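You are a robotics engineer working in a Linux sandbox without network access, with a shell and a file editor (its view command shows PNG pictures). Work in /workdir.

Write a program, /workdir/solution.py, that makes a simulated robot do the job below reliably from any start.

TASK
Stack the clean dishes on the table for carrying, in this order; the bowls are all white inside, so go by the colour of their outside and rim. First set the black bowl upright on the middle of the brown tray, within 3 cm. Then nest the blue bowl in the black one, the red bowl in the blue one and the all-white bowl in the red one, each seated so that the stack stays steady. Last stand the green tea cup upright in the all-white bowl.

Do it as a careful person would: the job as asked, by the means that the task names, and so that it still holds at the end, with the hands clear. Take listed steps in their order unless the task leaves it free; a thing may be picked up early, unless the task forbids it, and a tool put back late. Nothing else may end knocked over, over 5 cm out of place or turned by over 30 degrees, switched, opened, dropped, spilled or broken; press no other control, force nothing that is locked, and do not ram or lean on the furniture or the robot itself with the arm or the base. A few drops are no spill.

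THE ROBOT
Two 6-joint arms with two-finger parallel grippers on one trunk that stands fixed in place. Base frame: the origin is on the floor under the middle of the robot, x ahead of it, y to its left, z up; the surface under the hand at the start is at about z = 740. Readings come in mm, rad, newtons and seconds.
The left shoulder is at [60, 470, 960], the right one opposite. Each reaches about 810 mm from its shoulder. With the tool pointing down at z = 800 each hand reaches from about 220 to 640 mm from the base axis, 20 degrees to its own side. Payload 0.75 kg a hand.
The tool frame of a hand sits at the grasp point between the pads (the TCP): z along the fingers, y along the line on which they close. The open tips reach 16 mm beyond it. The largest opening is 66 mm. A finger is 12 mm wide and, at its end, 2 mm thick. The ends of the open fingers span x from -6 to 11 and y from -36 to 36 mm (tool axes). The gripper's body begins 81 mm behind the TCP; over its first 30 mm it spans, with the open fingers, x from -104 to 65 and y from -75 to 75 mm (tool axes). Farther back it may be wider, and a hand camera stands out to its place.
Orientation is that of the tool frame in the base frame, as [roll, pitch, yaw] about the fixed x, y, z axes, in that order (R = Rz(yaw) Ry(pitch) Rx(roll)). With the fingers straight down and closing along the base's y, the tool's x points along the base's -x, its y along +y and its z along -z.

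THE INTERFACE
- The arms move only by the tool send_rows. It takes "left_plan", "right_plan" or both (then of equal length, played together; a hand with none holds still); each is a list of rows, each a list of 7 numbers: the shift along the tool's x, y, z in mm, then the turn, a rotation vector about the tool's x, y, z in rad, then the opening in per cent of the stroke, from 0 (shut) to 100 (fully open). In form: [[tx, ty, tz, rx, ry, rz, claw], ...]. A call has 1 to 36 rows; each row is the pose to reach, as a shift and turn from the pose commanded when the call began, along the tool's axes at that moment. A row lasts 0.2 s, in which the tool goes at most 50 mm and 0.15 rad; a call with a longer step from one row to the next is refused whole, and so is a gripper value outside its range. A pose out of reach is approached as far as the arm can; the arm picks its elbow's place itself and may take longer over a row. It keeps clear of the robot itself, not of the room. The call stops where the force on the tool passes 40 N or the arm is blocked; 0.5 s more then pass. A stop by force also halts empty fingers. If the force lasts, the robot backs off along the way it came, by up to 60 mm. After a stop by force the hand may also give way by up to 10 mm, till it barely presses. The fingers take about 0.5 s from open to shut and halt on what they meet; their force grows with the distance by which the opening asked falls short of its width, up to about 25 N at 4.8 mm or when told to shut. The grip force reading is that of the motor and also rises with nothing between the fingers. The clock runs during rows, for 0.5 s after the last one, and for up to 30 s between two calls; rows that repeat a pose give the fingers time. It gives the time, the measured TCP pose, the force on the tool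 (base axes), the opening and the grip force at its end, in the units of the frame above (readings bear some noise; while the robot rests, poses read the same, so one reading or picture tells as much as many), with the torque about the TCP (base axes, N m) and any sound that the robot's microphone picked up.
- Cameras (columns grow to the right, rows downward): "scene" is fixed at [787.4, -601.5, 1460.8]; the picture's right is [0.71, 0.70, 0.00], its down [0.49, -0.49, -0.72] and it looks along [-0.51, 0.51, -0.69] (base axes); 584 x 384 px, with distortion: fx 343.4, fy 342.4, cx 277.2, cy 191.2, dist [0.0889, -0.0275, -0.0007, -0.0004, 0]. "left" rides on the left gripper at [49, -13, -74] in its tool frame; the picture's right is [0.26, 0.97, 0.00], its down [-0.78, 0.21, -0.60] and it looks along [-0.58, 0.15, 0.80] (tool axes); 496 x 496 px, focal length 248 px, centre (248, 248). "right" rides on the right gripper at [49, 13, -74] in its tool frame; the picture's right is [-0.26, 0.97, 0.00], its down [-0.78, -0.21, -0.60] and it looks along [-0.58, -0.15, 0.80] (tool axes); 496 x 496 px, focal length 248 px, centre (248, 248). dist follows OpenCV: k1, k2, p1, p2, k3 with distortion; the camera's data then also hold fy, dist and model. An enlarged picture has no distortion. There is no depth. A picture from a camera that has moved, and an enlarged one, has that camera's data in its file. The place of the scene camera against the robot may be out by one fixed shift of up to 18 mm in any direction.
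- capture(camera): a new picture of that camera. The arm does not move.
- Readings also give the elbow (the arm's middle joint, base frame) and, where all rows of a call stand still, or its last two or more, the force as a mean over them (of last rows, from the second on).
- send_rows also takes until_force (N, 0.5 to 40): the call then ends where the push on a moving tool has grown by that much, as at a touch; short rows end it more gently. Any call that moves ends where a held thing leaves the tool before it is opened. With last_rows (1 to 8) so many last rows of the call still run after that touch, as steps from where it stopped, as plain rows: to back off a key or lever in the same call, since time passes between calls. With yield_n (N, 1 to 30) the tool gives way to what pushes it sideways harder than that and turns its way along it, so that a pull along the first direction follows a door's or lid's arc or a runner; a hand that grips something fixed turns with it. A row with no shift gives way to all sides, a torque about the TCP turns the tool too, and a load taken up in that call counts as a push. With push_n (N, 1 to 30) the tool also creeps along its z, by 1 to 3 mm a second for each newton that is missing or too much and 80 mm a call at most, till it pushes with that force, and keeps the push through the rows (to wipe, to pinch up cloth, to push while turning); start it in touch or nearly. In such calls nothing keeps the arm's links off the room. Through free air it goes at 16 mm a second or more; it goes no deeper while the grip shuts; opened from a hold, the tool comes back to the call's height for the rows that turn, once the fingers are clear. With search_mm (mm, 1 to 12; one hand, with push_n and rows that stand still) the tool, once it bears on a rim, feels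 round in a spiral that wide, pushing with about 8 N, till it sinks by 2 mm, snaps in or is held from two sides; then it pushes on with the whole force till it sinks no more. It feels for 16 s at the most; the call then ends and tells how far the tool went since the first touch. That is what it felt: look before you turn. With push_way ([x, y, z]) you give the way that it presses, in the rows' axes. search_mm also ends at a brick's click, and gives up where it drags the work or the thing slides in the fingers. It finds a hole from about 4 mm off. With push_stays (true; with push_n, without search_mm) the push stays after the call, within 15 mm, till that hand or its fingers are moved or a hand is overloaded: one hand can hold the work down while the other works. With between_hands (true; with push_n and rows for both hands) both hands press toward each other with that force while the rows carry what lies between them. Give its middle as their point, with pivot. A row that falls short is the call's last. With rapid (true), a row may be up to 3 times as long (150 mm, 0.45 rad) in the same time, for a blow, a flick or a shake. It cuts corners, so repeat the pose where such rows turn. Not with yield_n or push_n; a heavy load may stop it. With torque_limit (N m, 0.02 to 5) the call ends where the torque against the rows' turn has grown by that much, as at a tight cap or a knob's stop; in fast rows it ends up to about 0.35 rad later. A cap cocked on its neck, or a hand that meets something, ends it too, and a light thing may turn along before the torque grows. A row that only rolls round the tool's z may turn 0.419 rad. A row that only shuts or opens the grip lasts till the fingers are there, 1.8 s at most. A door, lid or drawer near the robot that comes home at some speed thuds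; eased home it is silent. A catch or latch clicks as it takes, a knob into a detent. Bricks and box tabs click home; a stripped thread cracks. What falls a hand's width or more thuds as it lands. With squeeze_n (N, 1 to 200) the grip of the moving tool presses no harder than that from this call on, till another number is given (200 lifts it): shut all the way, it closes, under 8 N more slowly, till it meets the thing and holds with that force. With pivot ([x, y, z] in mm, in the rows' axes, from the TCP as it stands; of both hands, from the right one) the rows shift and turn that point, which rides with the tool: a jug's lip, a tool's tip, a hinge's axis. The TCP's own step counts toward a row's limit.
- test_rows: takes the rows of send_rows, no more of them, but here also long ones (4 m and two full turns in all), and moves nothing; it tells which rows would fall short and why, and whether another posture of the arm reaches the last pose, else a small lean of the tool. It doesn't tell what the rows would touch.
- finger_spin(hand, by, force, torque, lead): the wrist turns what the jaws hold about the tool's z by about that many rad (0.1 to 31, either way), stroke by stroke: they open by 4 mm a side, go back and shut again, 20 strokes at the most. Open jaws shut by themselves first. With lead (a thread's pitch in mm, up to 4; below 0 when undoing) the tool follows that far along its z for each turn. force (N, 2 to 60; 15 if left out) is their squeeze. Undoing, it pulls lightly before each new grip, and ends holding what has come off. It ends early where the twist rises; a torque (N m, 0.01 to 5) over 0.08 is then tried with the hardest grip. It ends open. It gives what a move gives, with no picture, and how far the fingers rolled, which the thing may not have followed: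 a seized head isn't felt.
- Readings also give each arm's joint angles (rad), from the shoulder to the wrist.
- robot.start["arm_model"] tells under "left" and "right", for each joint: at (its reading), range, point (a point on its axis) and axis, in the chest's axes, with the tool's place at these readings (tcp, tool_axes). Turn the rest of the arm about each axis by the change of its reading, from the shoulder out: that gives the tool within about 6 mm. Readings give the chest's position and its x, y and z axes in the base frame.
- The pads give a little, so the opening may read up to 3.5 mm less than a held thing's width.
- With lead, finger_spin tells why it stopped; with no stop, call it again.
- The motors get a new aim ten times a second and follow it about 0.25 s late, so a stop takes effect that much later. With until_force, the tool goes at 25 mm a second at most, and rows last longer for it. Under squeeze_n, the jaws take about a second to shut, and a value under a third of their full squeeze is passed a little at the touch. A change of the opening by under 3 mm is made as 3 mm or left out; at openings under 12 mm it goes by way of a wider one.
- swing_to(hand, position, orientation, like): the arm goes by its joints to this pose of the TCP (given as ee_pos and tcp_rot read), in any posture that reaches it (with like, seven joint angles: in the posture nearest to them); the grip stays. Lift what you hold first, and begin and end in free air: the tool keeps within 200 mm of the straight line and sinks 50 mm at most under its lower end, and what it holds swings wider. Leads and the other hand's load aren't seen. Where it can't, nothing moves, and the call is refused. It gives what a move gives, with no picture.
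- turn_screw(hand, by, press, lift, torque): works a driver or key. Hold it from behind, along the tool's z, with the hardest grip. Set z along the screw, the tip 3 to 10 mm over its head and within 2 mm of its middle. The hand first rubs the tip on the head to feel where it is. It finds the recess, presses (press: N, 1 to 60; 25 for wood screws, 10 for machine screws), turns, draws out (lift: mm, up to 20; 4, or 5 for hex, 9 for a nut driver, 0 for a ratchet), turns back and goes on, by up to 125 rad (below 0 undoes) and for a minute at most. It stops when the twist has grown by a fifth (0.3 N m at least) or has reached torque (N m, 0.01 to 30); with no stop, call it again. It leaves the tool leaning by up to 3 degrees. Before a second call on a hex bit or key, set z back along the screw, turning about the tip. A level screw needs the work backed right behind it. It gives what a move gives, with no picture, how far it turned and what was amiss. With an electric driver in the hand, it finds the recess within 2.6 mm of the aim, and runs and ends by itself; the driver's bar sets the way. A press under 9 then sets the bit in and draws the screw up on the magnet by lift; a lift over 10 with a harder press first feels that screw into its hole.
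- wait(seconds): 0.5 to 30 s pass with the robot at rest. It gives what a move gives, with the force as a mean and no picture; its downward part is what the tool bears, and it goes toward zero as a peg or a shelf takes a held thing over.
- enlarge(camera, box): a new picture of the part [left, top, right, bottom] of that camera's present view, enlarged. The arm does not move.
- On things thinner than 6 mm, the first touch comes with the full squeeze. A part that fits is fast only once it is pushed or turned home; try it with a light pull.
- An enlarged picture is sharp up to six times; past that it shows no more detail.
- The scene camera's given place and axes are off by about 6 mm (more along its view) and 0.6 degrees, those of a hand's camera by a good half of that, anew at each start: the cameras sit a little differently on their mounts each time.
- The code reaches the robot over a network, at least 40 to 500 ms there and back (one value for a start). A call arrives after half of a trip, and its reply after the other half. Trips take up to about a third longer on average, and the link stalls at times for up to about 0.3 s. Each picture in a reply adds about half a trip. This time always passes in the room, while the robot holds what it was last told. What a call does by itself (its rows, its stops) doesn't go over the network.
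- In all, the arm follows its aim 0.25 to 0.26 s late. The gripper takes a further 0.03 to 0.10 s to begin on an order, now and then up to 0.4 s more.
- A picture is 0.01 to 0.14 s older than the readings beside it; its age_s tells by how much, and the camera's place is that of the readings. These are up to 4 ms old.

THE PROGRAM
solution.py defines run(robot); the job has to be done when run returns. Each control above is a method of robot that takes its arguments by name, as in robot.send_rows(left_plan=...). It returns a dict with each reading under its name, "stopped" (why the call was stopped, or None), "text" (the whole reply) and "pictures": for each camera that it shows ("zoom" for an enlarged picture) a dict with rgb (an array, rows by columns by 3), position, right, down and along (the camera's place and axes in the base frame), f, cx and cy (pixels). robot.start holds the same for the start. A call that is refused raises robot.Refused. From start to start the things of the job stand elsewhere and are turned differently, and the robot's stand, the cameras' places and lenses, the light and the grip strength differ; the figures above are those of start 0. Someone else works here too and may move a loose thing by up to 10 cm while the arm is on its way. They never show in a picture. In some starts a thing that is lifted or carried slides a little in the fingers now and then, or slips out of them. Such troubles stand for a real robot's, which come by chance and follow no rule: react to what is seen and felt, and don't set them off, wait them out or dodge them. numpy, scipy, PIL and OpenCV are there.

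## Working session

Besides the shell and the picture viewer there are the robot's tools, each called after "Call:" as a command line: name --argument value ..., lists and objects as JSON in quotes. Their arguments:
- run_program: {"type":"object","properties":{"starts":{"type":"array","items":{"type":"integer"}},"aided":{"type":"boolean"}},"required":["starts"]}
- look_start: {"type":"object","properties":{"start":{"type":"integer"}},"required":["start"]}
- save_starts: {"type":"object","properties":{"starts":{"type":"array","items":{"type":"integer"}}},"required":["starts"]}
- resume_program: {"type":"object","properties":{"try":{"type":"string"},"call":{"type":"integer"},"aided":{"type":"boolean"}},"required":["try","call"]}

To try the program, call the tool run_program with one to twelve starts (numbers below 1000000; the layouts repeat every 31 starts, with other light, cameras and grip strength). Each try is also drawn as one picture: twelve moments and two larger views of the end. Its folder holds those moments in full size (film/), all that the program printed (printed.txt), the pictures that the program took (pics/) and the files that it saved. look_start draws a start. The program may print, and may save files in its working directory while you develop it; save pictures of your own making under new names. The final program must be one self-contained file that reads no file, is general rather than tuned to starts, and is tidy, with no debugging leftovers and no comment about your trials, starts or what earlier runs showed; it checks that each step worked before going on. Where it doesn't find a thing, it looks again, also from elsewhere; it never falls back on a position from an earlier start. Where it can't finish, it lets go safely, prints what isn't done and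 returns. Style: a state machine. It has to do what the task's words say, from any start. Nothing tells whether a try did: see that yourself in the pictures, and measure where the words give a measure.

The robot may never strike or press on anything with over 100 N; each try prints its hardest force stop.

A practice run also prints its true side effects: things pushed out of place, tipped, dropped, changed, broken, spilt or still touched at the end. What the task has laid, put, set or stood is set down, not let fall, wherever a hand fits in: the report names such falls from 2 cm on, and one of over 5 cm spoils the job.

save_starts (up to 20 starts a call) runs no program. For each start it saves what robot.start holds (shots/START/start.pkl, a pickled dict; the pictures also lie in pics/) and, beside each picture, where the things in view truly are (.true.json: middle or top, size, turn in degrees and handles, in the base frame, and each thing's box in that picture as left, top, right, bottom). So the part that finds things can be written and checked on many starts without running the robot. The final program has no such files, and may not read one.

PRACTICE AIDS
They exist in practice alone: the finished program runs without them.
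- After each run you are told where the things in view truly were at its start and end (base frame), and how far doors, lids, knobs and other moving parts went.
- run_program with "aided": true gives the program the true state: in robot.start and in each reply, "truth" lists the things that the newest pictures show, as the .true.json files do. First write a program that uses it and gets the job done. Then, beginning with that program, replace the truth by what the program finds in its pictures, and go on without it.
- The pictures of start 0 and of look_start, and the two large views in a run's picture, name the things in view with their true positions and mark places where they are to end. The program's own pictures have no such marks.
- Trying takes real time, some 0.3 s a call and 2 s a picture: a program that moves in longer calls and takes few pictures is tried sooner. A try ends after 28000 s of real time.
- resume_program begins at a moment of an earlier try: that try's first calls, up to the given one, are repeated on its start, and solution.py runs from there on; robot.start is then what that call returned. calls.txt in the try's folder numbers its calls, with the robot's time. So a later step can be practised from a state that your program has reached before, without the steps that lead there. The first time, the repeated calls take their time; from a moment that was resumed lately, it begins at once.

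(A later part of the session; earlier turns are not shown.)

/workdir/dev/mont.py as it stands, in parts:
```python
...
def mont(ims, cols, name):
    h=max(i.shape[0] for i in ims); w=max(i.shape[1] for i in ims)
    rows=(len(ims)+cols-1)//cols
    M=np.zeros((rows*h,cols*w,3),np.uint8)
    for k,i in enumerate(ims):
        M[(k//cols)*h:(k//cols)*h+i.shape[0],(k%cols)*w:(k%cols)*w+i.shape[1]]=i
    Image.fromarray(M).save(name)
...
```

```bash
cd /workdir && ls . src dev runs runs/007_start7 runs/007_start7/pics && cat src/a_head.py src/b_vision.py
```

```text
.:
dev
pics
runs
shots
solution.py
src
start0

dev:
build.sh
exp1.py
fing.py
fric.py
geo.py
kin.py
m.png
m0.png
m1.png
m2.png
mont.py
prof.py
t1.py
t2.py
t3.py
t4.py
t5.py
ts.npy

runs:
002_start7
003_start7
004_start3
004_start7
005_start0
005_start1
005_start12
005_start13
005_start14
005_start15
005_start17
005_start2
005_start4
005_start5
005_start6
005_start8
006_start7
007_start7

runs/007_start7:
calls.txt
film
film.png
pics
printed.txt
solution.py

runs/007_start7/pics:
000_left.json
000_left.png
000_right.json
000_right.png
000_scene.json
000_scene.png
004_left.json
004_left.png
007_left.json
007_left.png
009_left.json
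009_left.png
011_left.json
011_left.png

src:
a_head.py
b_vision.py
c_look.py
d_arm.py
e_grip.py
"""Stack four bowls on the middle of a tray and stand a tea cup in the top one.

Each dish is pinched by its rim.  The hand's own camera guides the grip, and the other
hand's camera watches the dish and the stack while it is lowered.  Lengths are in mm.
"""
from dataclasses import dataclass, replace

import cv2
import numpy as np
from scipy.ndimage import gaussian_filter, map_coordinates, maximum_filter
from scipy.optimize import least_squares
from scipy.spatial.transform import Rotation

UP = np.array([0.0, 0.0, 1.0])
TABLE_Z = 740.0
TABLE_MIDDLE = np.array([480.0, 0.0, TABLE_Z])
TABLE_REACH = 560.0
TRAY_HALF = np.array([148.0, 98.0])
TRAY_HEIGHT = 20.0
TRAY_FLOOR = 6.5


@dataclass(frozen=True)
class Dish:
    """A round dish: its measures and how it is held."""
    name: str
    colour: str
    height: float = 60.5
    outer: float = 57.9        # radii of the rim
    inner: float = 54.1
    lean: float = 0.28         # of the wall below the rim, from upright (rad)
    bite: float = 12.0         # how far the fingertips go below the rim

    @property
    def is_cup(self):
        return self.colour == "green"

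    @property
    def edge(self):
        """Radius of the rim's edge that shows best."""
        return self.outer if self.colour == "white" else self.inner


BLACK = Dish("black bowl", "black")
BLUE = Dish("blue bowl", "blue")
RED = Dish("red bowl", "red")
WHITE = Dish("all-white bowl", "white")
CUP = Dish("green tea cup", "green", height=74.5, outer=34.8, inner=31.0, lean=0.05, bite=18.0)
ORDER = (BLACK, BLUE, RED, WHITE, CUP)


# ---------------------------------------------------------------- geometry

def unit(v):
    return v / np.maximum(np.linalg.norm(v, axis=-1, keepdims=True), 1e-9)


def length(v):
    return float(np.linalg.norm(v))


def turn(vector):
    return cv2.Rodrigues(np.array(vector, float))[0]


def turn_vector(matrix):
    return Rotation.from_matrix(matrix).as_rotvec()


def angle_between(a, b):
    return float(np.arctan2(length(np.cross(a, b)), np.dot(a, b)))


def turn_onto(a, b):
    """The shortest rotation that takes direction a to direction b."""
    return turn(unit(np.cross(a, b)) * angle_between(a, b))


def heading(azimuth):
    return np.array([np.cos(azimuth), np.sin(azimuth), 0.0])


def azimuth_of(v):
    return float(np.arctan2(v[1], v[0]))


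def spokes(normal, count):
    """Unit vectors evenly round the normal."""
    a = np.linspace(0, 2 * np.pi, count, endpoint=False)
    return np.c_[np.cos(a), np.sin(a), 0 * a] @ turn_onto(UP, normal).T


@dataclass
class Pose:
    pos: np.ndarray
    rot: np.ndarray

    def __matmul__(self, other):
        return Pose(self.pos + self.rot @ other.pos, self.rot @ other.rot)

    def inverse(self):
        return Pose(-self.rot.T @ self.pos, self.rot.T)

    def shifted(self, by):
        return Pose(self.pos + by, self.rot)

    def turned(self, rot, pivot):
        return Pose(pivot + rot @ (self.pos - pivot), rot @ self.rot)


@dataclass
class Rim:
    """A dish's rim: its middle, its axis and the share of it that was seen."""
    centre: np.ndarray
    normal: np.ndarray
    seen: float = 0.0

    def through(self, pose):
        return Rim(pose.pos + pose.rot @ self.centre, pose.rot @ self.normal, self.seen)


@dataclass
class Tray:
    """The middle of the tray's rim and the heading of its long side."""
    centre: np.ndarray
    yaw: float


# ---------------------------------------------------------------- seeing

def camera_pose(picture):
    u, _, vt = np.linalg.svd([picture["right"], picture["down"], picture["along"]])
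    return Pose(np.asarray(picture["position"], float), (u @ vt).T)


class View:
    """A picture with its camera."""

    def __init__(self, picture, shift=0.0):
        self.rgb = picture["rgb"].astype(np.float32)
        camera = camera_pose(picture)
        self.pos, self.axes = camera.pos + shift, camera.rot.T
        self.focal = np.array([picture["f"], picture.get("fy", picture["f"])])
        self.middle = np.array([picture["cx"], picture["cy"]]) - 0.5
        self.dist = picture.get("dist", np.zeros(5))
        self.size = np.array(self.rgb.shape[1::-1])
        red, green, blue = np.moveaxis(self.rgb, 2, 0)
        self.pale = gaussian_filter(self.rgb.min(2), 0.6)
        self.green = gaussian_filter(green - np.maximum(red, blue), 0.8)
        self.white = float(np.percentile(self.pale, 99.3))
        grey = self.pale / np.maximum(gaussian_filter(self.rgb.max(2), 0.6), 1)
        self.whiteness = np.clip((self.pale / self.white - 0.4) / 0.3, 0, 1) * np.clip((grey - 0.58) / 0.12, 0, 1)

    def project(self, points):
        d = (points - self.pos) @ self.axes.T
        x, y = np.moveaxis(d[..., :2] / np.maximum(d[..., 2:], 1.0), -1, 0)
        k1, k2, p1, p2, k3 = self.dist
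        r2 = np.minimum(x * x + y * y, 2.0)
        s = 1 + r2 * (k1 + r2 * (k2 + r2 * k3))
        bent = np.stack([x * s + 2 * p1 * x * y + p2 * (r2 + 2 * x * x),
                         y * s + 2 * p2 * x * y + p1 * (r2 + 2 * y * y)], -1)
        return bent * self.focal + self.middle

    def scale(self, point):
        """Pixels to a millimetre at that point."""
        return self.focal[0] / max((point - self.pos) @ self.axes[2], 30.0)

    def shows(self, pixels, margin=0.0):
        return np.all((pixels >= margin) & (pixels <= self.size - 1 - margin), axis=-1)

    def sample(self, image, pixels):
        where = [pixels[..., 1], pixels[..., 0]]
        if image.ndim == 2:
            return map_coordinates(image, where, order=1, mode="nearest")
        return np.stack([self.sample(image[..., c], pixels) for c in range(image.shape[2])], -1)

    def plane(self, centre, normal, reach, step):
        """A square grid of points on a plane, and where the picture shows them."""
        ticks = np.arange(-round(reach / step), round(reach / step) + 1) * step
        axes = turn_onto(UP, normal)
        points = centre + ticks[:, None, None] * axes[:, 0] + ticks[None, :, None] * axes[:, 1]
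        return points, self.project(points)

    def normals(self, points, tangents, outward):
        """Where a curve shows, and its normals there toward the outward side."""
        pixels = self.project(points)
        along = unit(self.project(points + tangents) - pixels)
        across = np.c_[along[:, 1], -along[:, 0]]
        side = np.sum(across * (self.project(points + outward) - pixels), axis=1, keepdims=True)
        return pixels, np.where(side < 0, -across, across)

    def falls(self, image, pixels, normals, window, wanted=None):
        """The steepest fall of the image along each normal: its place and its depth."""
        offsets = np.linspace(-window, window, 2 * int(np.ceil(window * 3)) + 1)
        line = pixels[:, None] + normals[:, None] * offsets[:, None]
        step = normals[:, None] * 1.1
        fall = self.sample(image, line - step) - self.sample(image, line + step)
        fall *= self.shows(line, 2)
        merit = fall * (1 - 0.25 * (offsets / window) ** 2)
        if wanted is not None:
            merit *= wanted(line, normals[:, None])
        best = np.argmax(merit, axis=1)
        rows = np.arange(len(pixels))
        inner = (best > 0) & (best < len(offsets) - 1)
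        return line[rows, best], fall[rows, best] * inner


def peaks(score, apart, least, most):
    """Indices of the highest local maxima."""
    found = np.argwhere((score == maximum_filter(score, int(apart))) & (score > least))
    return [tuple(i) for i in sorted(found, key=lambda i: -score[tuple(i)])[:most]]


def ring_mean(image, inner, outer):
    n = int(np.ceil(outer))
    radius = np.hypot(*np.mgrid[-n:n + 1, -n:n + 1])
    ring = np.clip(np.minimum(radius - inner, outer - radius) + 0.5, 0, 1).astype(np.float32)
    return cv2.filter2D(image.astype(np.float32), -1, ring / ring.sum(), borderType=cv2.BORDER_CONSTANT)


def rim_guesses(view, dish, near, reach, most=6):
    """Rough places, the likeliest first, where a rim like this dish's may lie within reach of near."""
    step = dish.edge / 20
    points, pixels = view.plane(near.centre, near.normal, reach + 1.6 * dish.edge, step)
    shown = view.shows(pixels)
    if dish.is_cup:
        mark = np.clip((view.sample(view.green, pixels) + 8) / 25, 0, 1) * shown
    else:
        mark = np.clip((view.sample(view.pale, pixels) / view.white - 0.5) / 0.25, 0, 1) * shown
    sizes = np.array([0.82, 0.88, 0.94, 1.0, 1.06, 1.13, 1.2])
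    scores = []
    for r in 20 * sizes:
        if dish.is_cup:
            scores.append(ring_mean(mark, r, 1.14 * r) - ring_mean(mark, 0.5 * r, 0.92 * r))
        else:
            scores.append(ring_mean(mark, 0.75 * r, 0.97 * r) - ring_mean(mark, 1.03 * r, 1.22 * r))
    scores = np.array(scores) * (np.linalg.norm(points - near.centre, axis=-1) <= reach)
    size = sizes[scores.argmax(0)]
    return [Rim(view.pos + (points[i] - view.pos) / size[i], near.normal)
            for i in peaks(scores.max(0), 9, 0.2, most)]


def rim_edges(view, dish, rim, window, count=144):
    """Edge points near the rim's outline, their normals and whether each can be the rim's."""
    out = spokes(rim.normal, count)
    points = rim.centre + dish.edge * out
    pixels, normals = view.normals(points, np.cross(rim.normal, out), out)
    if dish.is_cup:
        edges, fall = view.falls(-view.green, pixels, normals, window)
        return edges, normals, (fall > 9) & (view.sample(view.green, edges + 1.5 * normals) > 2)

    def white_inside(places, normals):
        return view.sample(view.whiteness, places - 2.8 * normals)

    edges, fall = view.falls(view.pale, pixels, normals, window, white_inside)
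    good = (fall > 0.07 * view.white) & (white_inside(edges, normals) > 0.3)
    if dish.colour == "white":
        # Where the white outer wall shows below the rim, its lower outline is the stronger edge.
        wall = out * np.cos(dish.lean) - rim.normal * np.sin(dish.lean)
        facing = np.sum(wall * unit(view.pos - points), axis=1)
        good &= (facing < 0.02) | (facing * 22 * view.scale(rim.centre) > 2 * window + 2)
    return edges, normals, good


def fit_rim(view, dish, guess, slack=0.2, first=9.0):
    """Fit the rim's circle to the picture; slack is how far its axis may be from the guess's (rad)."""
    rim = guess
    across = spokes(guess.normal, 4)[:2]
    x = np.r_[guess.centre, 0.0, 0.0]
    scale = view.scale(guess.centre) * dish.edge / BLACK.edge
    count = 144
    start = spokes(guess.normal, count)

    def unpack(x):
        return Rim(x[:3], unit(guess.normal + x[3:] @ across))

    for window in np.maximum(np.array([first, first, first / 2, 2.5, 1.5, 1.2]) * scale, 2.0):
        edges, normals, good = rim_edges(view, dish, rim, window, count)
        if good.sum() < count / 8:
            return None
        start = spokes(rim.normal, count)[good]
        was = rim.normal

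        def misfit(x):
            now = unpack(x)
            pixels = view.project(now.centre + dish.edge * start @ turn_onto(was, now.normal).T)
            return np.sum((pixels - edges[good]) * normals[good], axis=1)

        soft = max(0.15 * window, 0.35)
        x = least_squares(lambda x: np.r_[misfit(x), soft * x[3:] / slack, soft * (x[:3] - guess.centre) / 60],
                          x, loss="cauchy", f_scale=soft, x_scale=[1, 1, 1, 0.02, 0.02], max_nfev=12).x
        rim = unpack(x)
    rim.seen = float(np.sum(np.abs(misfit(x)) < max(0.45 * scale, 0.6))) / count
    return rim


def rim_colours(view, dish, rim):
    """Colours on the far part of a bowl's rim and just beyond it, against the bowl's white inside."""
    out = spokes(rim.normal, 72)
    toward = unit(view.pos - rim.centre)
    out = out[(out @ toward < 0.25) & view.shows(view.project(rim.centre + 64 * out), 1)]
    inside, band, beyond = (view.sample(view.rgb, view.project(rim.centre + (dish.edge + r) * out))
                            for r in (-4.0, 1.8, 6.5))
    clear = inside.min(1) > 0.5 * view.white
    if clear.sum() < 6:
        return None
    white = np.median(inside[clear], axis=0)
    return band[clear] / white, beyond[clear] / white


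def tray_guesses(view, centre, reach, most=3):
    """Places where four straight edges form the tray's rectangle, the likeliest first."""
    step = 3.0
    points, pixels = view.plane(centre, UP, reach + 190, step)
    blur = max(0.4 * step * view.scale(centre), 0.5)
    flat = view.sample(gaussian_filter(np.log(view.rgb + 25), (blur, blur, 0)), pixels)
    shown = cv2.erode(view.shows(pixels).astype(np.uint8), np.ones((3, 3)))
    gx, gy = np.gradient(flat, axis=(0, 1))
    xx, yy, xy = (np.sum(a * b, -1) for a, b in ((gx, gx), (gy, gy), (gx, gy)))
    weight = shown / (xx + yy + 0.006)
    cos2, sin2 = (gaussian_filter(v * weight, 1.2) for v in (xx - yy, 2 * xy))
    size = flat.shape[0]
    middle = (size - 1) / 2
    long, short = (int(round(v / step)) for v in TRAY_HALF)
    yaws = np.radians(np.arange(0, 180, 3))
    scores = []
    for yaw in yaws:
        warp = cv2.getRotationMatrix2D((middle, middle), -np.degrees(yaw), 1)
        aligned = cv2.warpAffine(cos2 * np.cos(2 * yaw) + sin2 * np.sin(2 * yaw), warp, (size, size))
        ends = np.sqrt(np.maximum(cv2.blur(aligned, (2 * short - 5, 1)), 0) + 0.02)
        sides = np.sqrt(np.maximum(cv2.blur(-aligned, (1, 2 * long - 5)), 0) + 0.02)
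        score = (np.roll(ends, long, 0) + np.roll(ends, -long, 0) + np.roll(sides, short, 1) + np.roll(sides, -short, 1)) / 4
        scores.append(cv2.warpAffine(score, warp, (size, size), flags=cv2.INTER_LINEAR | cv2.WARP_INVERSE_MAP))
    scores = np.array(scores)
    brown = (flat[..., 0] > flat[..., 1] + 0.03) & (flat[..., 0] > np.log(110))
    allowed = (np.linalg.norm(points - centre, axis=-1) <= reach) & (ring_mean(brown, -1, short - 3) > 0.3)
    best = scores.max(0) * allowed
    return [Tray(points[i], yaws[scores[(slice(None), *i)].argmax()]) for i in peaks(best, 15, 0.4, most)]


def tray_side_scores(view, tray, side, offsets):
    """How well the rim fits at each offset of one side: its top is lighter than the brown wall that shows."""
    out, along = heading(tray.yaw + side * np.pi / 2), heading(tray.yaw + (side + 1) * np.pi / 2)
    middle = tray.centre + TRAY_HALF[side % 2] * out
    stations = np.linspace(-1, 1, 25) * (TRAY_HALF[1 - side % 2] - 15)
    line = middle + stations[:, None, None] * along + offsets[None, :, None] * out
    toward = view.pos - middle
    wall_at = max(4.0, 1.5 / view.scale(middle)) * (1 if toward @ out > 0.2 * toward[2] else -1)
    top, wall = (np.log(view.sample(view.rgb, view.project(line + k * out)) + 20) for k in (0, wall_at))
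    step = np.clip((top - wall).mean(-1) / 0.25, -0.5, 1)
    brown = np.clip((wall[..., 0] - wall[..., 2] - 0.3) / 0.35, 0, 1)
    return gaussian_filter(np.mean(step * brown * view.shows(view.project(line), 2), axis=0), 0.8)


def fit_tray(view, guess, slack):
    """Move the guess onto the tray's rim, whose size may seem off by slack; gives the tray and its score."""
    offsets = np.arange(-24.0, 24.1)
    stretch = 0.2 * ((offsets[:, None] + offsets) / slack) ** 2
    best, best_score = guess, 0.0
    for yaw in guess.yaw + np.radians(np.arange(-4.5, 4.6, 0.75)):
        sides = [tray_side_scores(view, Tray(guess.centre, yaw), side, offsets) for side in range(4)]
        sides = [np.sqrt(np.maximum(s, 0) + 0.02) for s in sides]
        centre, score = guess.centre, 0.0
        for side in (0, 1):
            pair = sides[side][:, None] + sides[side + 2] - stretch
            i, j = np.unravel_index(pair.argmax(), pair.shape)
            centre = centre + heading(yaw + side * np.pi / 2) * (offsets[i] - offsets[j]) / 2
            score += pair[i, j] / 4
        if score > best_score:
            best, best_score = Tray(centre, yaw), score
    return best, best_score
```

```bash
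cd /workdir && cat src/c_look.py src/d_arm.py
```

```text
def bowl_colour(view, dish, rim):
    """The colour of the bowl whose rim was fitted as this dish's; None where it can't be told."""
    colours = rim_colours(view, dish, rim)
    if colours is None:
        return None
    band, beyond = colours
    red, green, blue = np.median(band, axis=0)
    if blue > 0.6 and blue > 1.2 * red:
        return "blue"
    if np.median(np.abs(band - beyond).max(1)) < 0.09:
        return "white"
    if red > 0.7 and green < 0.62 * red and blue > 0.7 * green:
        return "red"
    if red < 0.62 and green < 1.15 * red:
        return "black"
    return None


def find_rim(view, dish, near, reach, slack=0.2, least=0.4, height=None):
    """The best rim of this dish within reach of near, and within height of its plane; else None."""
    found = []
    for guess in [near] + rim_guesses(view, dish, near, reach, 4):
        rim = fit_rim(view, dish, guess, slack)
        if rim is None or rim.seen < least or angle_between(rim.normal, near.normal) > 2.5 * slack + 0.05:
            continue
        if abs((rim.centre - near.centre) @ near.normal) > (height or reach) or length(rim.centre - near.centre) > 1.5 * reach:
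            continue
        if dish.is_cup or bowl_colour(view, dish, rim) == dish.colour:
            found.append(rim)
            if rim.seen > 0.7:
                break
    return max(found, key=lambda rim: rim.seen, default=None)


# Outline of the open fingers' ends in the left hand's tool frame; the right hand is its mirror image.
FINGER_OUTLINES = np.array([
    [[-11.5, -36.2, -19.4], [-0.7, -33.4, 16.0], [9.7, -33.4, 16.0], [15.5, -44.7, -11.5]],
    [[-9.0, 33.0, -17.8], [-0.8, 32.2, 16.0], [9.3, 32.2, 16.0], [13.5, 42.6, -5.4]]])
HAND_CAMERA = np.array([48.7, -12.8, -73.6])


def camera_offset(view, tool, mirror):
    """How far a hand's camera sits from its stated place (tool axes), by the open fingers in its picture."""
    points, tangents, outward = [], [], []
    for outline in FINGER_OUTLINES * [1, mirror, 1]:
        for k, shares in enumerate((np.linspace(0, 0.95, 18), np.linspace(0.2, 0.75, 6), np.linspace(0.05, 1, 18))):
            along = unit(outline[k + 1] - outline[k])
            for share in shares:
                points.append(outline[k] + share * (outline[k + 1] - outline[k]))
                tangents.append(along)
                outward.append(unit(points[-1] - outline.mean(0)))
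    points = np.array(points) @ tool.rot.T + tool.pos
    _, normals = view.normals(points, np.array(tangents) @ tool.rot.T, np.array(outward) @ tool.rot.T)
    dark = -gaussian_filter(np.log(view.rgb.max(2) + 12), 0.7)

    def outline_at(offsets):
        return view.project(points - (offsets @ tool.rot.T)[..., None, :])

    ticks = np.arange(-9.0, 9.1, 1.0)
    grid = np.stack(np.meshgrid(ticks, ticks, ticks), -1).reshape(-1, 3)
    pixels = outline_at(grid)
    contrast = view.sample(dark, pixels - 3 * normals) - view.sample(dark, pixels + 3 * normals)
    offset = grid[np.clip(contrast, 0, 0.7).sum(1).argmax()]
    for window in (4.0, 2.5):
        edges, fall = view.falls(dark, outline_at(offset), normals, window)

        def misfit(offset):
            return np.sum((outline_at(offset) - edges) * normals, axis=1)[fall > 0.2]

        if np.mean(fall > 0.2) < 0.6:
            return None
        offset = least_squares(misfit, offset, loss="cauchy", f_scale=0.6).x
    return offset if np.sum(np.abs(misfit(offset)) < 1.0) > 0.65 * len(points) else None


# ---------------------------------------------------------------- moving

JOINTS = [0, 1, 3, 4, 5, 6]
FULL_OPENING = 66.0


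class Stopped(Exception):
    """A move ended early."""


class Arm:
    """One arm: its kinematics, and moves that make up for the lag of its soft joints."""

    def __init__(self, robot, side):
        self.robot, self.side = robot, side
        self.mirror = 1 if side == "left" else -1
        model = robot.start["arm_model"][side]
        chest = Pose(np.array(robot.start["chest position"]), np.array(robot.start["chest axes"]).T)
        self.zero = np.array(model["at"])[JOINTS]
        self.limits = np.array(model["range"])[JOINTS]
        self.points = np.array(model["point"])[JOINTS] @ chest.rot.T + chest.pos
        self.axes = unit(np.array(model["axis"])[JOINTS] @ chest.rot.T)
        self.tool = chest @ Pose(np.array(model["tcp"]), Rotation.from_matrix(np.array(model["tool_axes"]).T).as_matrix())
        self.shoulder = self.points[1]
        # How far a joint's command is ahead of its reading while it rises, and while it falls.
        self.lag_rising = np.array([5, 11, 12, 4, -8, 9]) * 1e-3
        self.lag_falling = np.array([-3, -22, -5, -6, -20, -2]) * 1e-3
        self.opening = FULL_OPENING
        self.camera_offset = None
        self.read(robot.start)
        self.forget_command()
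        self.mount = self.pose.inverse() @ camera_pose(robot.start["pictures"][side])
        self.calibrate(robot.start["pictures"][side])

    def read(self, reply):
        self.joints = np.array(reply[self.side + "_joint angles"])[JOINTS]
        self.pose = Pose(np.array(reply[self.side + "_ee_pos"]),
                         Rotation.from_euler("xyz", reply[self.side + "_tcp_rot"]).as_matrix())
        self.gap = reply[self.side + "_finger_gap"]
        self.force = np.array(reply[self.side + "_force"])

    def forget_command(self):
        self.command = self.joints + (self.lag_rising + self.lag_falling) / 2

    def forward(self, joints):
        """The tool's pose, and each joint's place and axis."""
        link, places, axes = Pose(np.zeros(3), np.eye(3)), [], []
        for point, axis, angle in zip(self.points, self.axes, joints - self.zero):
            places.append(link.pos + link.rot @ point)
            axes.append(link.rot @ axis)
            rot = turn(axis * angle)
            link = link @ Pose(point - rot @ point, rot)
        return link @ self.tool, np.array(places), np.array(axes)

    def solve(self, pose, seed):
        """The joint angles nearest to seed for a pose, and how far they miss it."""
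        joints = np.array(seed, float)
        for _ in range(30):
            now, places, axes = self.forward(joints)
            error = np.r_[pose.pos - now.pos, 200 * turn_vector(pose.rot @ now.rot.T)]
            if length(error) < 0.03:
                break
            jacobian = np.vstack([np.cross(axes, now.pos - places).T, 200 * axes.T])
            step = np.linalg.solve(jacobian.T @ jacobian + 30 * np.eye(6), jacobian.T @ error)
            joints += step * min(1.0, 0.5 / np.abs(step).max())
            joints[2] = max(joints[2], 0.2)
        return joints, length(error)

    def posture(self, pose):
        """Joint angles for a pose, with the elbow up and room to spare in every joint; else None."""
        wrist_reach = length(self.points[4] - self.tool.pos)
        toward = pose.pos - wrist_reach * pose.rot[:, 2] - self.shoulder
        if length(toward) > 600:
            return None
        swing = (azimuth_of(toward) - azimuth_of(self.points[4] - self.shoulder) + np.pi) % (2 * np.pi) - np.pi
        seed = np.array([self.zero[0] + swing * np.sign(self.axes[0, 2]), 0.4, 1.2, 0.0, 1.4, 0.0])
        now, _, axes = self.forward(seed)
        seed[5] = np.arctan2(np.cross(now.rot[:, 0], pose.rot[:, 0]) @ axes[5], now.rot[:, 0] @ pose.rot[:, 0])
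        joints, miss = self.solve(pose, seed)
        joints[5] = (joints[5] + np.pi) % (2 * np.pi) - np.pi
        roomy = np.all((joints > self.limits[:, 0] + 0.08) & (joints < self.limits[:, 1] - 0.08))
        return joints if miss < 0.5 and roomy and joints[4] > 0.3 and abs(joints[3]) < 1.5 else None

    def send(self, commands, openings, **options):
        """Send joint commands as rows."""
        poses, claws = [self.forward(self.command)[0]], [self.opening]
        for joints, opening in zip(commands, openings):
            goal = self.forward(joints)[0]
            parts = path_between(poses[-1], goal, 47.0, 0.14)
            poses += parts
            claws += [opening] * len(parts)
        self.opening = claws[-1]
        for first in range(0, len(poses) - 1, 36):
            start = poses[first].inverse()
            rows = [[*(start @ pose).pos, *turn_vector((start @ pose).rot), 100 * claw / FULL_OPENING]
                    for pose, claw in zip(poses[first + 1:first + 37], claws[first + 1:first + 37])]
            reply = self.robot.send_rows(**{self.side + "_plan": np.round(rows, 5).tolist()}, **options)
            self.read(reply)
            if reply["stopped"]:
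                self.forget_command()
                raise Stopped(reply["stopped"])
        self.command = np.array(commands[-1])

    def follow(self, way, opening=None, **options):
        """Go through these joint angles, one a row, and come to rest."""
        before, reached, command = self.joints, self.joints.copy(), self.command.copy()
        commands, last_way = [], np.zeros(6)
        for joints in way:
            moving = np.abs(joints - reached) > 0.0015
            moving |= (joints - reached) * last_way > 0
            last_way = np.where(moving, np.sign(joints - reached), last_way)
            command = np.where(moving, joints + np.where(last_way > 0, self.lag_rising, self.lag_falling), command)
            reached = np.where(moving, joints, reached)
            commands.append(command)
        commands += commands[-1:] * 2
        self.send(commands, [self.opening if opening is None else opening] * len(commands), **options)
        lag = self.command - self.joints
        driven = (self.joints - before) * last_way > 0.0025
        rose, fell = (driven & (last_way > 0)) | (lag > self.lag_rising), (driven & (last_way < 0)) | (lag < self.lag_falling)
        self.lag_rising = np.where(rose, lag, np.maximum(self.lag_rising, lag + 0.006 * fell))
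        self.lag_falling = np.where(fell, lag, np.minimum(self.lag_falling, lag - 0.006 * rose))

    def glide(self, poses, opening=None, **options):
        """Go through these poses, one a row."""
        here = self.forward(self.joints)[0]
        correction = self.pose.inverse() @ here
        way = [self.joints]
        for pose in poses:
            joints, miss = self.solve(pose @ correction, way[-1])
            if miss > 8:
                raise Stopped("out of reach")
            way.append(np.clip(joints, self.limits[:, 0] + 0.02, self.limits[:, 1] - 0.02))
        self.follow(way[1:], opening, **options)

    def move(self, pose, opening=None, step=12.0, **options):
        """Go straight to a pose."""
        self.glide(path_between(self.pose, pose, step, 0.05), opening, **options)

    def swing(self, joints, opening=None):
        """Go by the joints to a posture, through free air."""
        poses = [self.forward(self.joints + s * (joints - self.joints))[0] for s in np.linspace(0, 1, 13)]
        rows = sum(max(length(b.pos - a.pos) / 32, length(turn_vector(b.rot @ a.rot.T)) / 0.1) for a, b in zip(poses, poses[1:]))
        self.follow([self.joints + s * (joints - self.joints) for s in eased(rows)], opening)

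    def set_fingers(self, opening, rows=4):
        self.send([self.command] * rows, [opening] * rows)

    def view(self, picture):
        """A picture of this hand's camera, from where the camera truly sits on the hand; it also tells the pose."""
        pose = camera_pose(picture) @ self.mount.inverse()
        self.joints = self.solve(pose @ self.pose.inverse() @ self.forward(self.joints)[0], self.joints)[0]
        self.pose = pose
        place = HAND_CAMERA * [1, self.mirror, 1] + (0 if self.camera_offset is None else self.camera_offset)
        return View(dict(picture, position=pose.pos + pose.rot @ place))

    def look(self):
        """A new picture; open fingers in it show where the camera sits, if that isn't known yet."""
        picture = self.robot.capture(camera=self.side)["pictures"][self.side]
        self.calibrate(picture)
        return self.view(picture)

    def calibrate(self, picture):
        if self.camera_offset is None and self.gap > FULL_OPENING - 1:
            self.camera_offset = camera_offset(self.view(picture), self.pose, self.mirror)


def eased(rows):
    """Shares of a way of so many rows at full speed, with a soft start and end."""
    count = int(np.ceil(rows)) + 3
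    speed = np.minimum(np.minimum(np.arange(1, count + 1), np.arange(count, 0, -1)), 4)
    return np.cumsum(speed) / speed.sum()


def blend(a, b, share):
    return Pose(a.pos + share * (b.pos - a.pos), turn(share * turn_vector(b.rot @ a.rot.T)) @ a.rot)


def path_between(a, b, step, angle):
    count = max(1, int(np.ceil(max(length(b.pos - a.pos) / step, length(turn_vector(b.rot @ a.rot.T)) / angle))))
    return [blend(a, b, k / count) for k in range(1, count + 1)]
```

```bash
cd /workdir && cat src/e_grip.py dev/exp1.py dev/build.sh dev/geo.py dev/mont.py; cat runs/007_start7/printed.txt runs/007_start7/calls.txt
```

```text
# ---------------------------------------------------------------- gripping

TIP = np.array([4.5, 0.0, 16.0])      # between the fingertips, in the tool frame
GRIP_OPENING = 32.0


@dataclass(frozen=True)
class Grip:
    """A pinch of a rim: where round the dish, which way the hand faces, and its pitch about the closing line."""
    azimuth: float
    facing: int
    pitch: float = 0.0

    def pose(self, dish, rim, back=0.0):
        """The tool's pose on that rim, or so far back from it along the fingers."""
        out = heading(self.azimuth)
        down = -out * np.sin(dish.lean) - UP * np.cos(dish.lean)
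        closing = self.facing * (UP * np.sin(dish.lean) - out * np.cos(dish.lean))
        rot = turn(closing * self.pitch) @ np.c_[np.cross(closing, down), closing, down]
        tip = out * 0.975 * (dish.inner + dish.outer) / 2 + down * (dish.bite - 4 * abs(np.sin(self.pitch)))
        return Pose(rim.centre, turn_onto(UP, rim.normal)) @ Pose(tip - rot @ (TIP + back * UP), rot)


def zoom_box(view, point, radius):
    """A box of the view's own shape round a ball."""
    half = max(radius * view.scale(point) * 1.1, view.size[1] / 12) * view.size / view.size[1]
    half = np.minimum(half, view.size / 2)
    middle = np.clip(view.project(point), half, view.size - half)
    return [int(round(v)) for v in np.r_[middle - half, middle + half]]


def watch_pose(arm, point, distance=360.0, elevation=0.85):
    """A pose from which this hand's camera sees a point between its open fingers."""
    sight = -(heading(azimuth_of(arm.shoulder - point)) * np.cos(elevation) + UP * np.sin(elevation))
    across = unit(np.cross(UP, sight))
    rot = np.c_[np.cross(across, sight), across, sight] @ turn_onto(unit(np.array([-0.24, 0.11 * arm.mirror, 0.96])), UP)
    return Pose(point - distance * sight - rot @ (HAND_CAMERA * [1, arm.mirror, 1]), rot)


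@dataclass
class Obstacle:
    """An upright cylinder: the middle of its top and its radius."""
    top: np.ndarray
    radius: float


PLATFORM_FRONT, PLATFORM_TOP = 175.0, 835.0      # the deck on which the arms stand

# Balls (x, y, z, radius in the tool frame) that cover the half-open fingers and the gripper's front.
HAND_BALLS = np.array(
    [[4.5, s * y, z, r] for s in (-1, 1) for y, z, r in ((17, 13, 6), (19, -4, 10), (23, -28, 15), (28, -55, 21))]
    + [[x, y, -96, 15] for x in (-25, 25) for y in (-62, -30, 0, 30, 62)]
    + [[x, y, -96, 15] for x in (-91, -60, 52) for y in (-22, 22)] + [[49, 0, -74, 22]], float)


def clearance(pose, obstacles):
    """The least room between the hand at this pose and the obstacles or the robot's deck."""
    balls = HAND_BALLS[:, :3] @ pose.rot.T + pose.pos
    sides = [(balls[:, 0] - PLATFORM_FRONT, balls[:, 2] - PLATFORM_TOP)]
    sides += [(np.linalg.norm((balls - o.top)[:, :2], axis=1) - o.radius, balls[:, 2] - o.top[2]) for o in obstacles]
    beside, above = np.moveaxis(np.array(sides), 1, 0)
    room = np.where((beside > 0) & (above > 0), np.hypot(beside, above), np.maximum(beside, above))
    return float(np.min(room - HAND_BALLS[:, 3]))


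def grip_cost(arm, grip, dish, rim, backs, obstacles):
    """How awkward a grip is on that rim and so far back from it; infinite where it can't be made."""
    room = min(clearance(grip.pose(dish, rim, back), obstacles) for back in (0, 30, 60))
    if room < 6:
        return np.inf
    cost = max(0.0, 32 - room) / 8
    for back in backs:
        joints = arm.posture(grip.pose(dish, rim, back))
        if joints is None:
            return np.inf
        strain = [4 * (0.9 - joints[2]), 3 * (joints[2] - 2.3), 3 * (0.7 - joints[4]), 8 * (joints[1] - 0.95),
                  2 * (abs(joints[5]) - 2.4), abs(joints[3]) - 0.7]
        cost += np.sum(np.maximum(strain, 0)) / len(backs)
    return cost


@dataclass
class Plan:
    arm: Arm
    take: Grip
    leave: Grip
    cost: float


def plan_carry(arm, dish, source, target, obstacles):
    """The easiest grips with which this arm takes the dish at source and leaves it at target; else None."""
    near_source, near_target = (azimuth_of(arm.shoulder - rim.centre) for rim in (source, target))
    others = [o for o in obstacles if length((o.top - target.centre)[:2]) > 40]
    above = Rim(target.centre + 70 * UP, UP)
    best = None
    for pitch in (0.0, 0.25, -0.25, 0.5, -0.5):
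        if best is not None and best.cost < 4 * abs(pitch):
            break
        for facing in (arm.mirror, -arm.mirror):
            takes = [(Grip(near_source + turned, facing, pitch), 0.15 * abs(turned)) for turned in np.radians(np.arange(-150, 181, 30))]
            leaves = [(Grip(near_target + turned, facing, pitch), 0.8 * abs(turned)) for turned in np.radians(np.arange(-75, 76, 25))]
            take_cost, take = min(((extra + grip_cost(arm, g, dish, source, (0, 110), obstacles), g)
                                   for g, extra in takes), key=lambda pair: pair[0])
            leave_cost, leave = min(((extra + grip_cost(arm, g, dish, target, (0,), others)
                                      + grip_cost(arm, g, dish, above, (0,), others) / 2, g)
                                     for g, extra in leaves), key=lambda pair: pair[0])
            cost = take_cost + leave_cost + 4 * abs(pitch)
            if np.isfinite(cost) and (best is None or cost < best.cost - 0.05):
                best = Plan(arm, take, leave, cost)
    return best


def carry_turn(plan, dish, target):
    """The turn of the dish about the upright that keeps the wrist within its range on the way."""
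    arm = plan.arm
    joints = arm.posture(plan.leave.pose(dish, target))
    change = (joints - arm.joints)[[0, 5]] @ arm.forward(arm.joints)[2][[0, 5], 2]
    return change + (plan.leave.azimuth - plan.take.azimuth - change + np.pi) % (2 * np.pi) - np.pi


np.set_printoptions(precision=1, suppress=True, linewidth=200)
def deg(a): return round(float(np.degrees(a)),1)
def run(robot):
    import pickle
    last={}
    class Tap:
        start=robot.start; Refused=robot.Refused
        def __getattr__(s,n):
            def f(**k):
                r=getattr(robot,n)(**k); last['r']=r if 'truth' in r else last.get('r'); last['n']=last.get('n',0)+1; return r
            return f
    rb=Tap()
    def true(p):
        T=[t for t in last['r']['truth'] if t['name'] in('rice bowl','tea cup') and np.hypot(*(np.array(t['centre'])-p)[:2])<75]
        return '#%d '%last['n']+' '.join(f"{np.array(t['centre']).astype(int)}t{t['tilt']}y{t['yaw']:.0f}" for t in sorted(T,key=lambda t:-t['centre'][2])[:2])
    arms={h:Arm(rb,h) for h in('left','right')}
    T=robot.start['truth']; pos=[np.array(t['centre']) for t in T if t['name'] in('rice bowl','tea cup')]
    tray=np.array([t['centre'] for t in T if 'tray' in t['name']][0]); top=np.r_[tray[:2],746.5]; lower=None
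    for dish,p in zip(ORDER,pos):
        print('==',dish.name)
        p=np.r_[p[:2],740+dish.height]
        k=ORDER.index(dish); rim=Rim(p,UP); tg=Rim(top+UP*(16 if k else 60),UP)
        obs=[Obstacle(q+UP*31,58) for q in pos[k+1:]]
        plan=min([q for q in(plan_carry(a,dish,rim,tg,obs) for a in arms.values()) if q],key=lambda q:q.cost)
        W=plan.arm; O=[a for a in arms.values() if a is not W][0]; g,g2=plan.take,plan.leave; print(W.side,g,g2)
        O.swing(O.posture(watch_pose(O,top+UP*40)),66)
        W.swing(W.posture(g.pose(dish,rim,110)),GRIP_OPENING)
        for back,reach in((30,80),(0,25),(0,15),(None,15)):
            p0=W.pose.pos; v=W.look(); print('creep',W.pose.pos-p0,end=' '); r=find_rim(v,dish,rim,reach,.15); rim=r
            e=W.pose.inverse()@g.pose(dish,rim)
            print('rim',rim.centre-p,deg(angle_between(rim.normal,UP)),round(rim.seen,2),'to go',e.pos,np.degrees(turn_vector(e.rot)))
            if back is not None: W.move(g.pose(dish,rim,back))
        up=rim.normal; q0=azimuth_of(W.pose.pos-W.shoulder)
        held=rim.through(W.pose.inverse()); print('before',held.centre,held.normal*57)
        W.set_fingers(0,5)
        r=find_rim(W.look(),dish,rim,20,.2); held=r.through(W.pose.inverse()); print('shut',W.gap,held.centre,held.normal*57,round(r.seen,2),true(p))
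        W.move(W.pose.shifted(UP*30),step=8)
        r=find_rim(W.look(),dish,held.through(W.pose),20,.2); held=r.through(W.pose.inverse()); print('lifted',W.gap,held.centre,held.normal*57,round(r.seen,2),true(p))
        wide=O.look()
        if lower:
            v=O.view(rb.enlarge(camera=O.side,box=zoom_box(wide,top,150))['pictures']['zoom']); lo=find_rim(v,lower,Rim(top,UP),80,.15); print('lower',lo.centre-top,deg(angle_between(lo.normal,UP)),lo.seen)
        W.move(W.pose.shifted(UP*(top[2]+dish.height+25-r.centre[2])),step=15)
        now=held.through(W.pose); hover=top+UP*(dish.height+20)
        yaw=carry_turn(plan,dish,tg); up=turn(UP*(azimuth_of(top-W.shoulder)-q0))@up
        goal=W.pose.turned(turn(UP*yaw),now.centre); goal=goal.turned(turn_onto(held.through(goal).normal,up),now.centre).shifted(hover-now.centre)
        P=[]
        for s in eased(max(length(hover-now.centre)/25,abs(yaw)/.08)):
            q=W.pose.turned(turn(UP*yaw*s),now.centre); P.append(q.turned(turn_onto(held.through(q).normal,unit(now.normal*(1-s)+up*s)),now.centre).shifted((hover-now.centre)*s))
        W.glide(P)
        r=find_rim(W.look(),dish,held.through(W.pose),20,.2); held=r.through(W.pose.inverse()); print('carried',W.gap,held.centre,held.normal*57,round(r.seen,2),true(top))
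        guess=held.through(W.pose); reach=80
        if lower: guess=Rim(guess.centre+lo.centre-top,lo.normal); reach=40
        for h in ([45,28,20,15,10,5,0,-5] if lower else [15,8,3,-2,-7,-12])+[None]:
            v=O.view(rb.enlarge(camera=O.side,box=zoom_box(wide,guess.centre-UP*15,110 if reach<50 else 150))['pictures']['zoom']); r=find_rim(v,dish,guess,reach,.2); reach=20
            now=held.through(W.pose)
            if lower:
                d=r.centre-lo.centre; z=d@lo.normal; lat=d-z*lo.normal; tw=turn_onto(r.normal,lo.normal); z-=dish.height-60.5
            else: z=now.centre[2]-top[2]-dish.height; lat=(now.centre-top)*[1,1,0]; tw=np.eye(3)
            print('z %.1f'%z,'lat',lat[:2],'tilt',np.degrees(turn_vector(tw))[:2],'seen %.2f'%r.seen,'obs z %.1f arm z %.1f'%(r.centre[2],now.centre[2]),'F',W.force,true(top))
            if h is None: break
            if h<=20 and lower or h<=3: 
                lat*=0; tw=np.eye(3); dz=-5
            else: dz=h-z
            W.move(W.pose.turned(tw,now.centre).shifted(-lat+UP*dz),step=6)
            guess=Rim(r.centre+held.through(W.pose).centre-now.centre,r.normal)
        W.set_fingers(15); 
        v=O.view(rb.enlarge(camera=O.side,box=zoom_box(wide,r.centre,110))['pictures']['zoom']); print('opened',true(top))
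        W.move(W.pose@Pose(-UP*30,np.eye(3)),step=6); W.move(W.pose@Pose(-UP*70,np.eye(3)),66)
        v=O.view(rb.enlarge(camera=O.side,box=zoom_box(wide,r.centre,110))['pictures']['zoom']); r=find_rim(v,dish,r,20,.2)
        if lower: d=r.centre-lo.centre; print('after',d@lo.normal,d-(d@lo.normal)*lo.normal,deg(angle_between(r.normal,lo.normal)),true(top))
        else: print('after',true(top))
        top=top+UP*(60.5 if not lower else d@lo.normal); lower=dish
cd /workdir; cat src/a_head.py src/b_vision.py src/c_look.py src/d_arm.py src/e_grip.py "$@" > solution.py
import json, numpy as np, cv2, pickle
from PIL import Image
from scipy.optimize import least_squares
from scipy.ndimage import map_coordinates
np.set_printoptions(precision=2, suppress=True, linewidth=200)
def load(name):
    d=json.load(open(name+'.json')); d={k:(np.array(v) if isinstance(v,list) else v) for k,v in d.items()}
    d['rgb']=np.array(Image.open(name+'.png').convert('RGB')); return d
def axes(P):
    M=np.array([P['right'],P['down'],P['along']]); u,_,v=np.linalg.svd(M); return u@v
def proj(P,X):
    d=(np.asarray(X,float)-P['position'])@axes(P).T
    x=d[...,0]/d[...,2];y=d[...,1]/d[...,2]
    if 'dist' in P:
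        k1,k2,p1,p2,k3=P['dist']; r2=x*x+y*y; s=1+k1*r2+k2*r2**2+k3*r2**3
        x,y=x*s+2*p1*x*y+p2*(r2+2*x*x), y*s+p1*(r2+2*y*y)+2*p2*x*y
    return np.stack([P['cx']+P['f']*x,P['cy']+P.get('fy',P['f'])*y],-1)
def circ(c,r,n=120):
    a=np.linspace(0,2*np.pi,n,endpoint=False); return np.array(c)+np.c_[r*np.cos(a),r*np.sin(a),0*a]
import pickle, sys, numpy as np, cv2, json
from PIL import Image
def mont(ims, cols, name):
    h=max(i.shape[0] for i in ims); w=max(i.shape[1] for i in ims)
    rows=(len(ims)+cols-1)//cols
    M=np.zeros((rows*h,cols*w,3),np.uint8)
    for k,i in enumerate(ims):
        M[(k//cols)*h:(k//cols)*h+i.shape[0],(k%cols)*w:(k%cols)*w+i.shape[1]]=i
    Image.fromarray(M).save(name)
if __name__=='__main__':
    for a,(lo,hi) in enumerate([(0,9),(9,18)]):
        ims=[]
        for s in range(lo,hi):
            d=pickle.load(open(f'shots/{s}/start.pkl','rb'))
            im=np.ascontiguousarray(d['pictures']['scene']['rgb'])
            cv2.putText(im,str(s),(5,25),0,0.9,(255,0,0),2)
            ims.append(im)
        mont(ims,3,f'dev/m{a}.png')
== black bowl
left Grip(azimuth=np.float64(0.8215127927059198), facing=-1, pitch=0.0) Grip(azimuth=np.float64(2.0055546831261917), facing=-1, pitch=0.0)
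creep [-0.2  0.5  0.2] rim [-7.8 -5.2 10.2] 5.2 0.84 to go [  0.7 -11.  110.7] [ 5.2 -0.2  0.3]
creep [-0.2  0.4  0.2] rim [-0.5 -2.1  8.2] 4.4 0.76 to go [-5.3  6.4 28.8] [-0.4 -0.2  0.2]
creep [-0.2  0.7  0.5] rim [ 1.4 -0.4  7.5] 4.3 0.51 to go [-1.9  1.9  1. ] [-0.2  0.1 -0.3]
creep [-0.3  0.4  0.3] Traceback (most recent call last):
  File "<frozen runpy>", line 203, in _run_module_as_main
  File "<frozen runpy>", line 88, in _run_code
  File "solution.py", line 780, in run
    e=W.pose.inverse()@g.pose(dish,rim)
                       ~~~~~~^^^^^^^^^^
  File "solution.py", line 651, in pose
    return Pose(rim.centre, turn_onto(UP, rim.normal)) @ Pose(tip - rot @ (TIP + back * UP), rot)
                ^^^^^^^^^^
AttributeError: 'NoneType' object has no attribute 'centre'
1 5.0 s send_rows
2 8.6 s send_rows
3 8.9 s capture
4 11.8 s send_rows
5 12.2 s capture
6 14.3 s send_rows
7 14.6 s capture
8 16.4 s send_rows
9 16.7 s capture
```

```bash
cd /workdir && python -c "
import sys; sys.path.insert(0,'dev')
from mont import *
ims=[np.array(Image.open(f'runs/007_start7/pics/{n}_left.png').convert('RGB')) for n in ('004','007','009','011')]
mont(ims,2,'dev/m.png')"; cat runs/007_start7/pics/011_left.json
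```

```text
{"position": [286.6, 353.9, 878.1], "right": [0.4349, 0.8355, -0.3358], "down": [0.8377, -0.2386, 0.4913], "along": [0.3304, -0.495, -0.8036], "f": 248.3, "cx": 248.0, "cy": 248.0, "age_s": 0.047}
```

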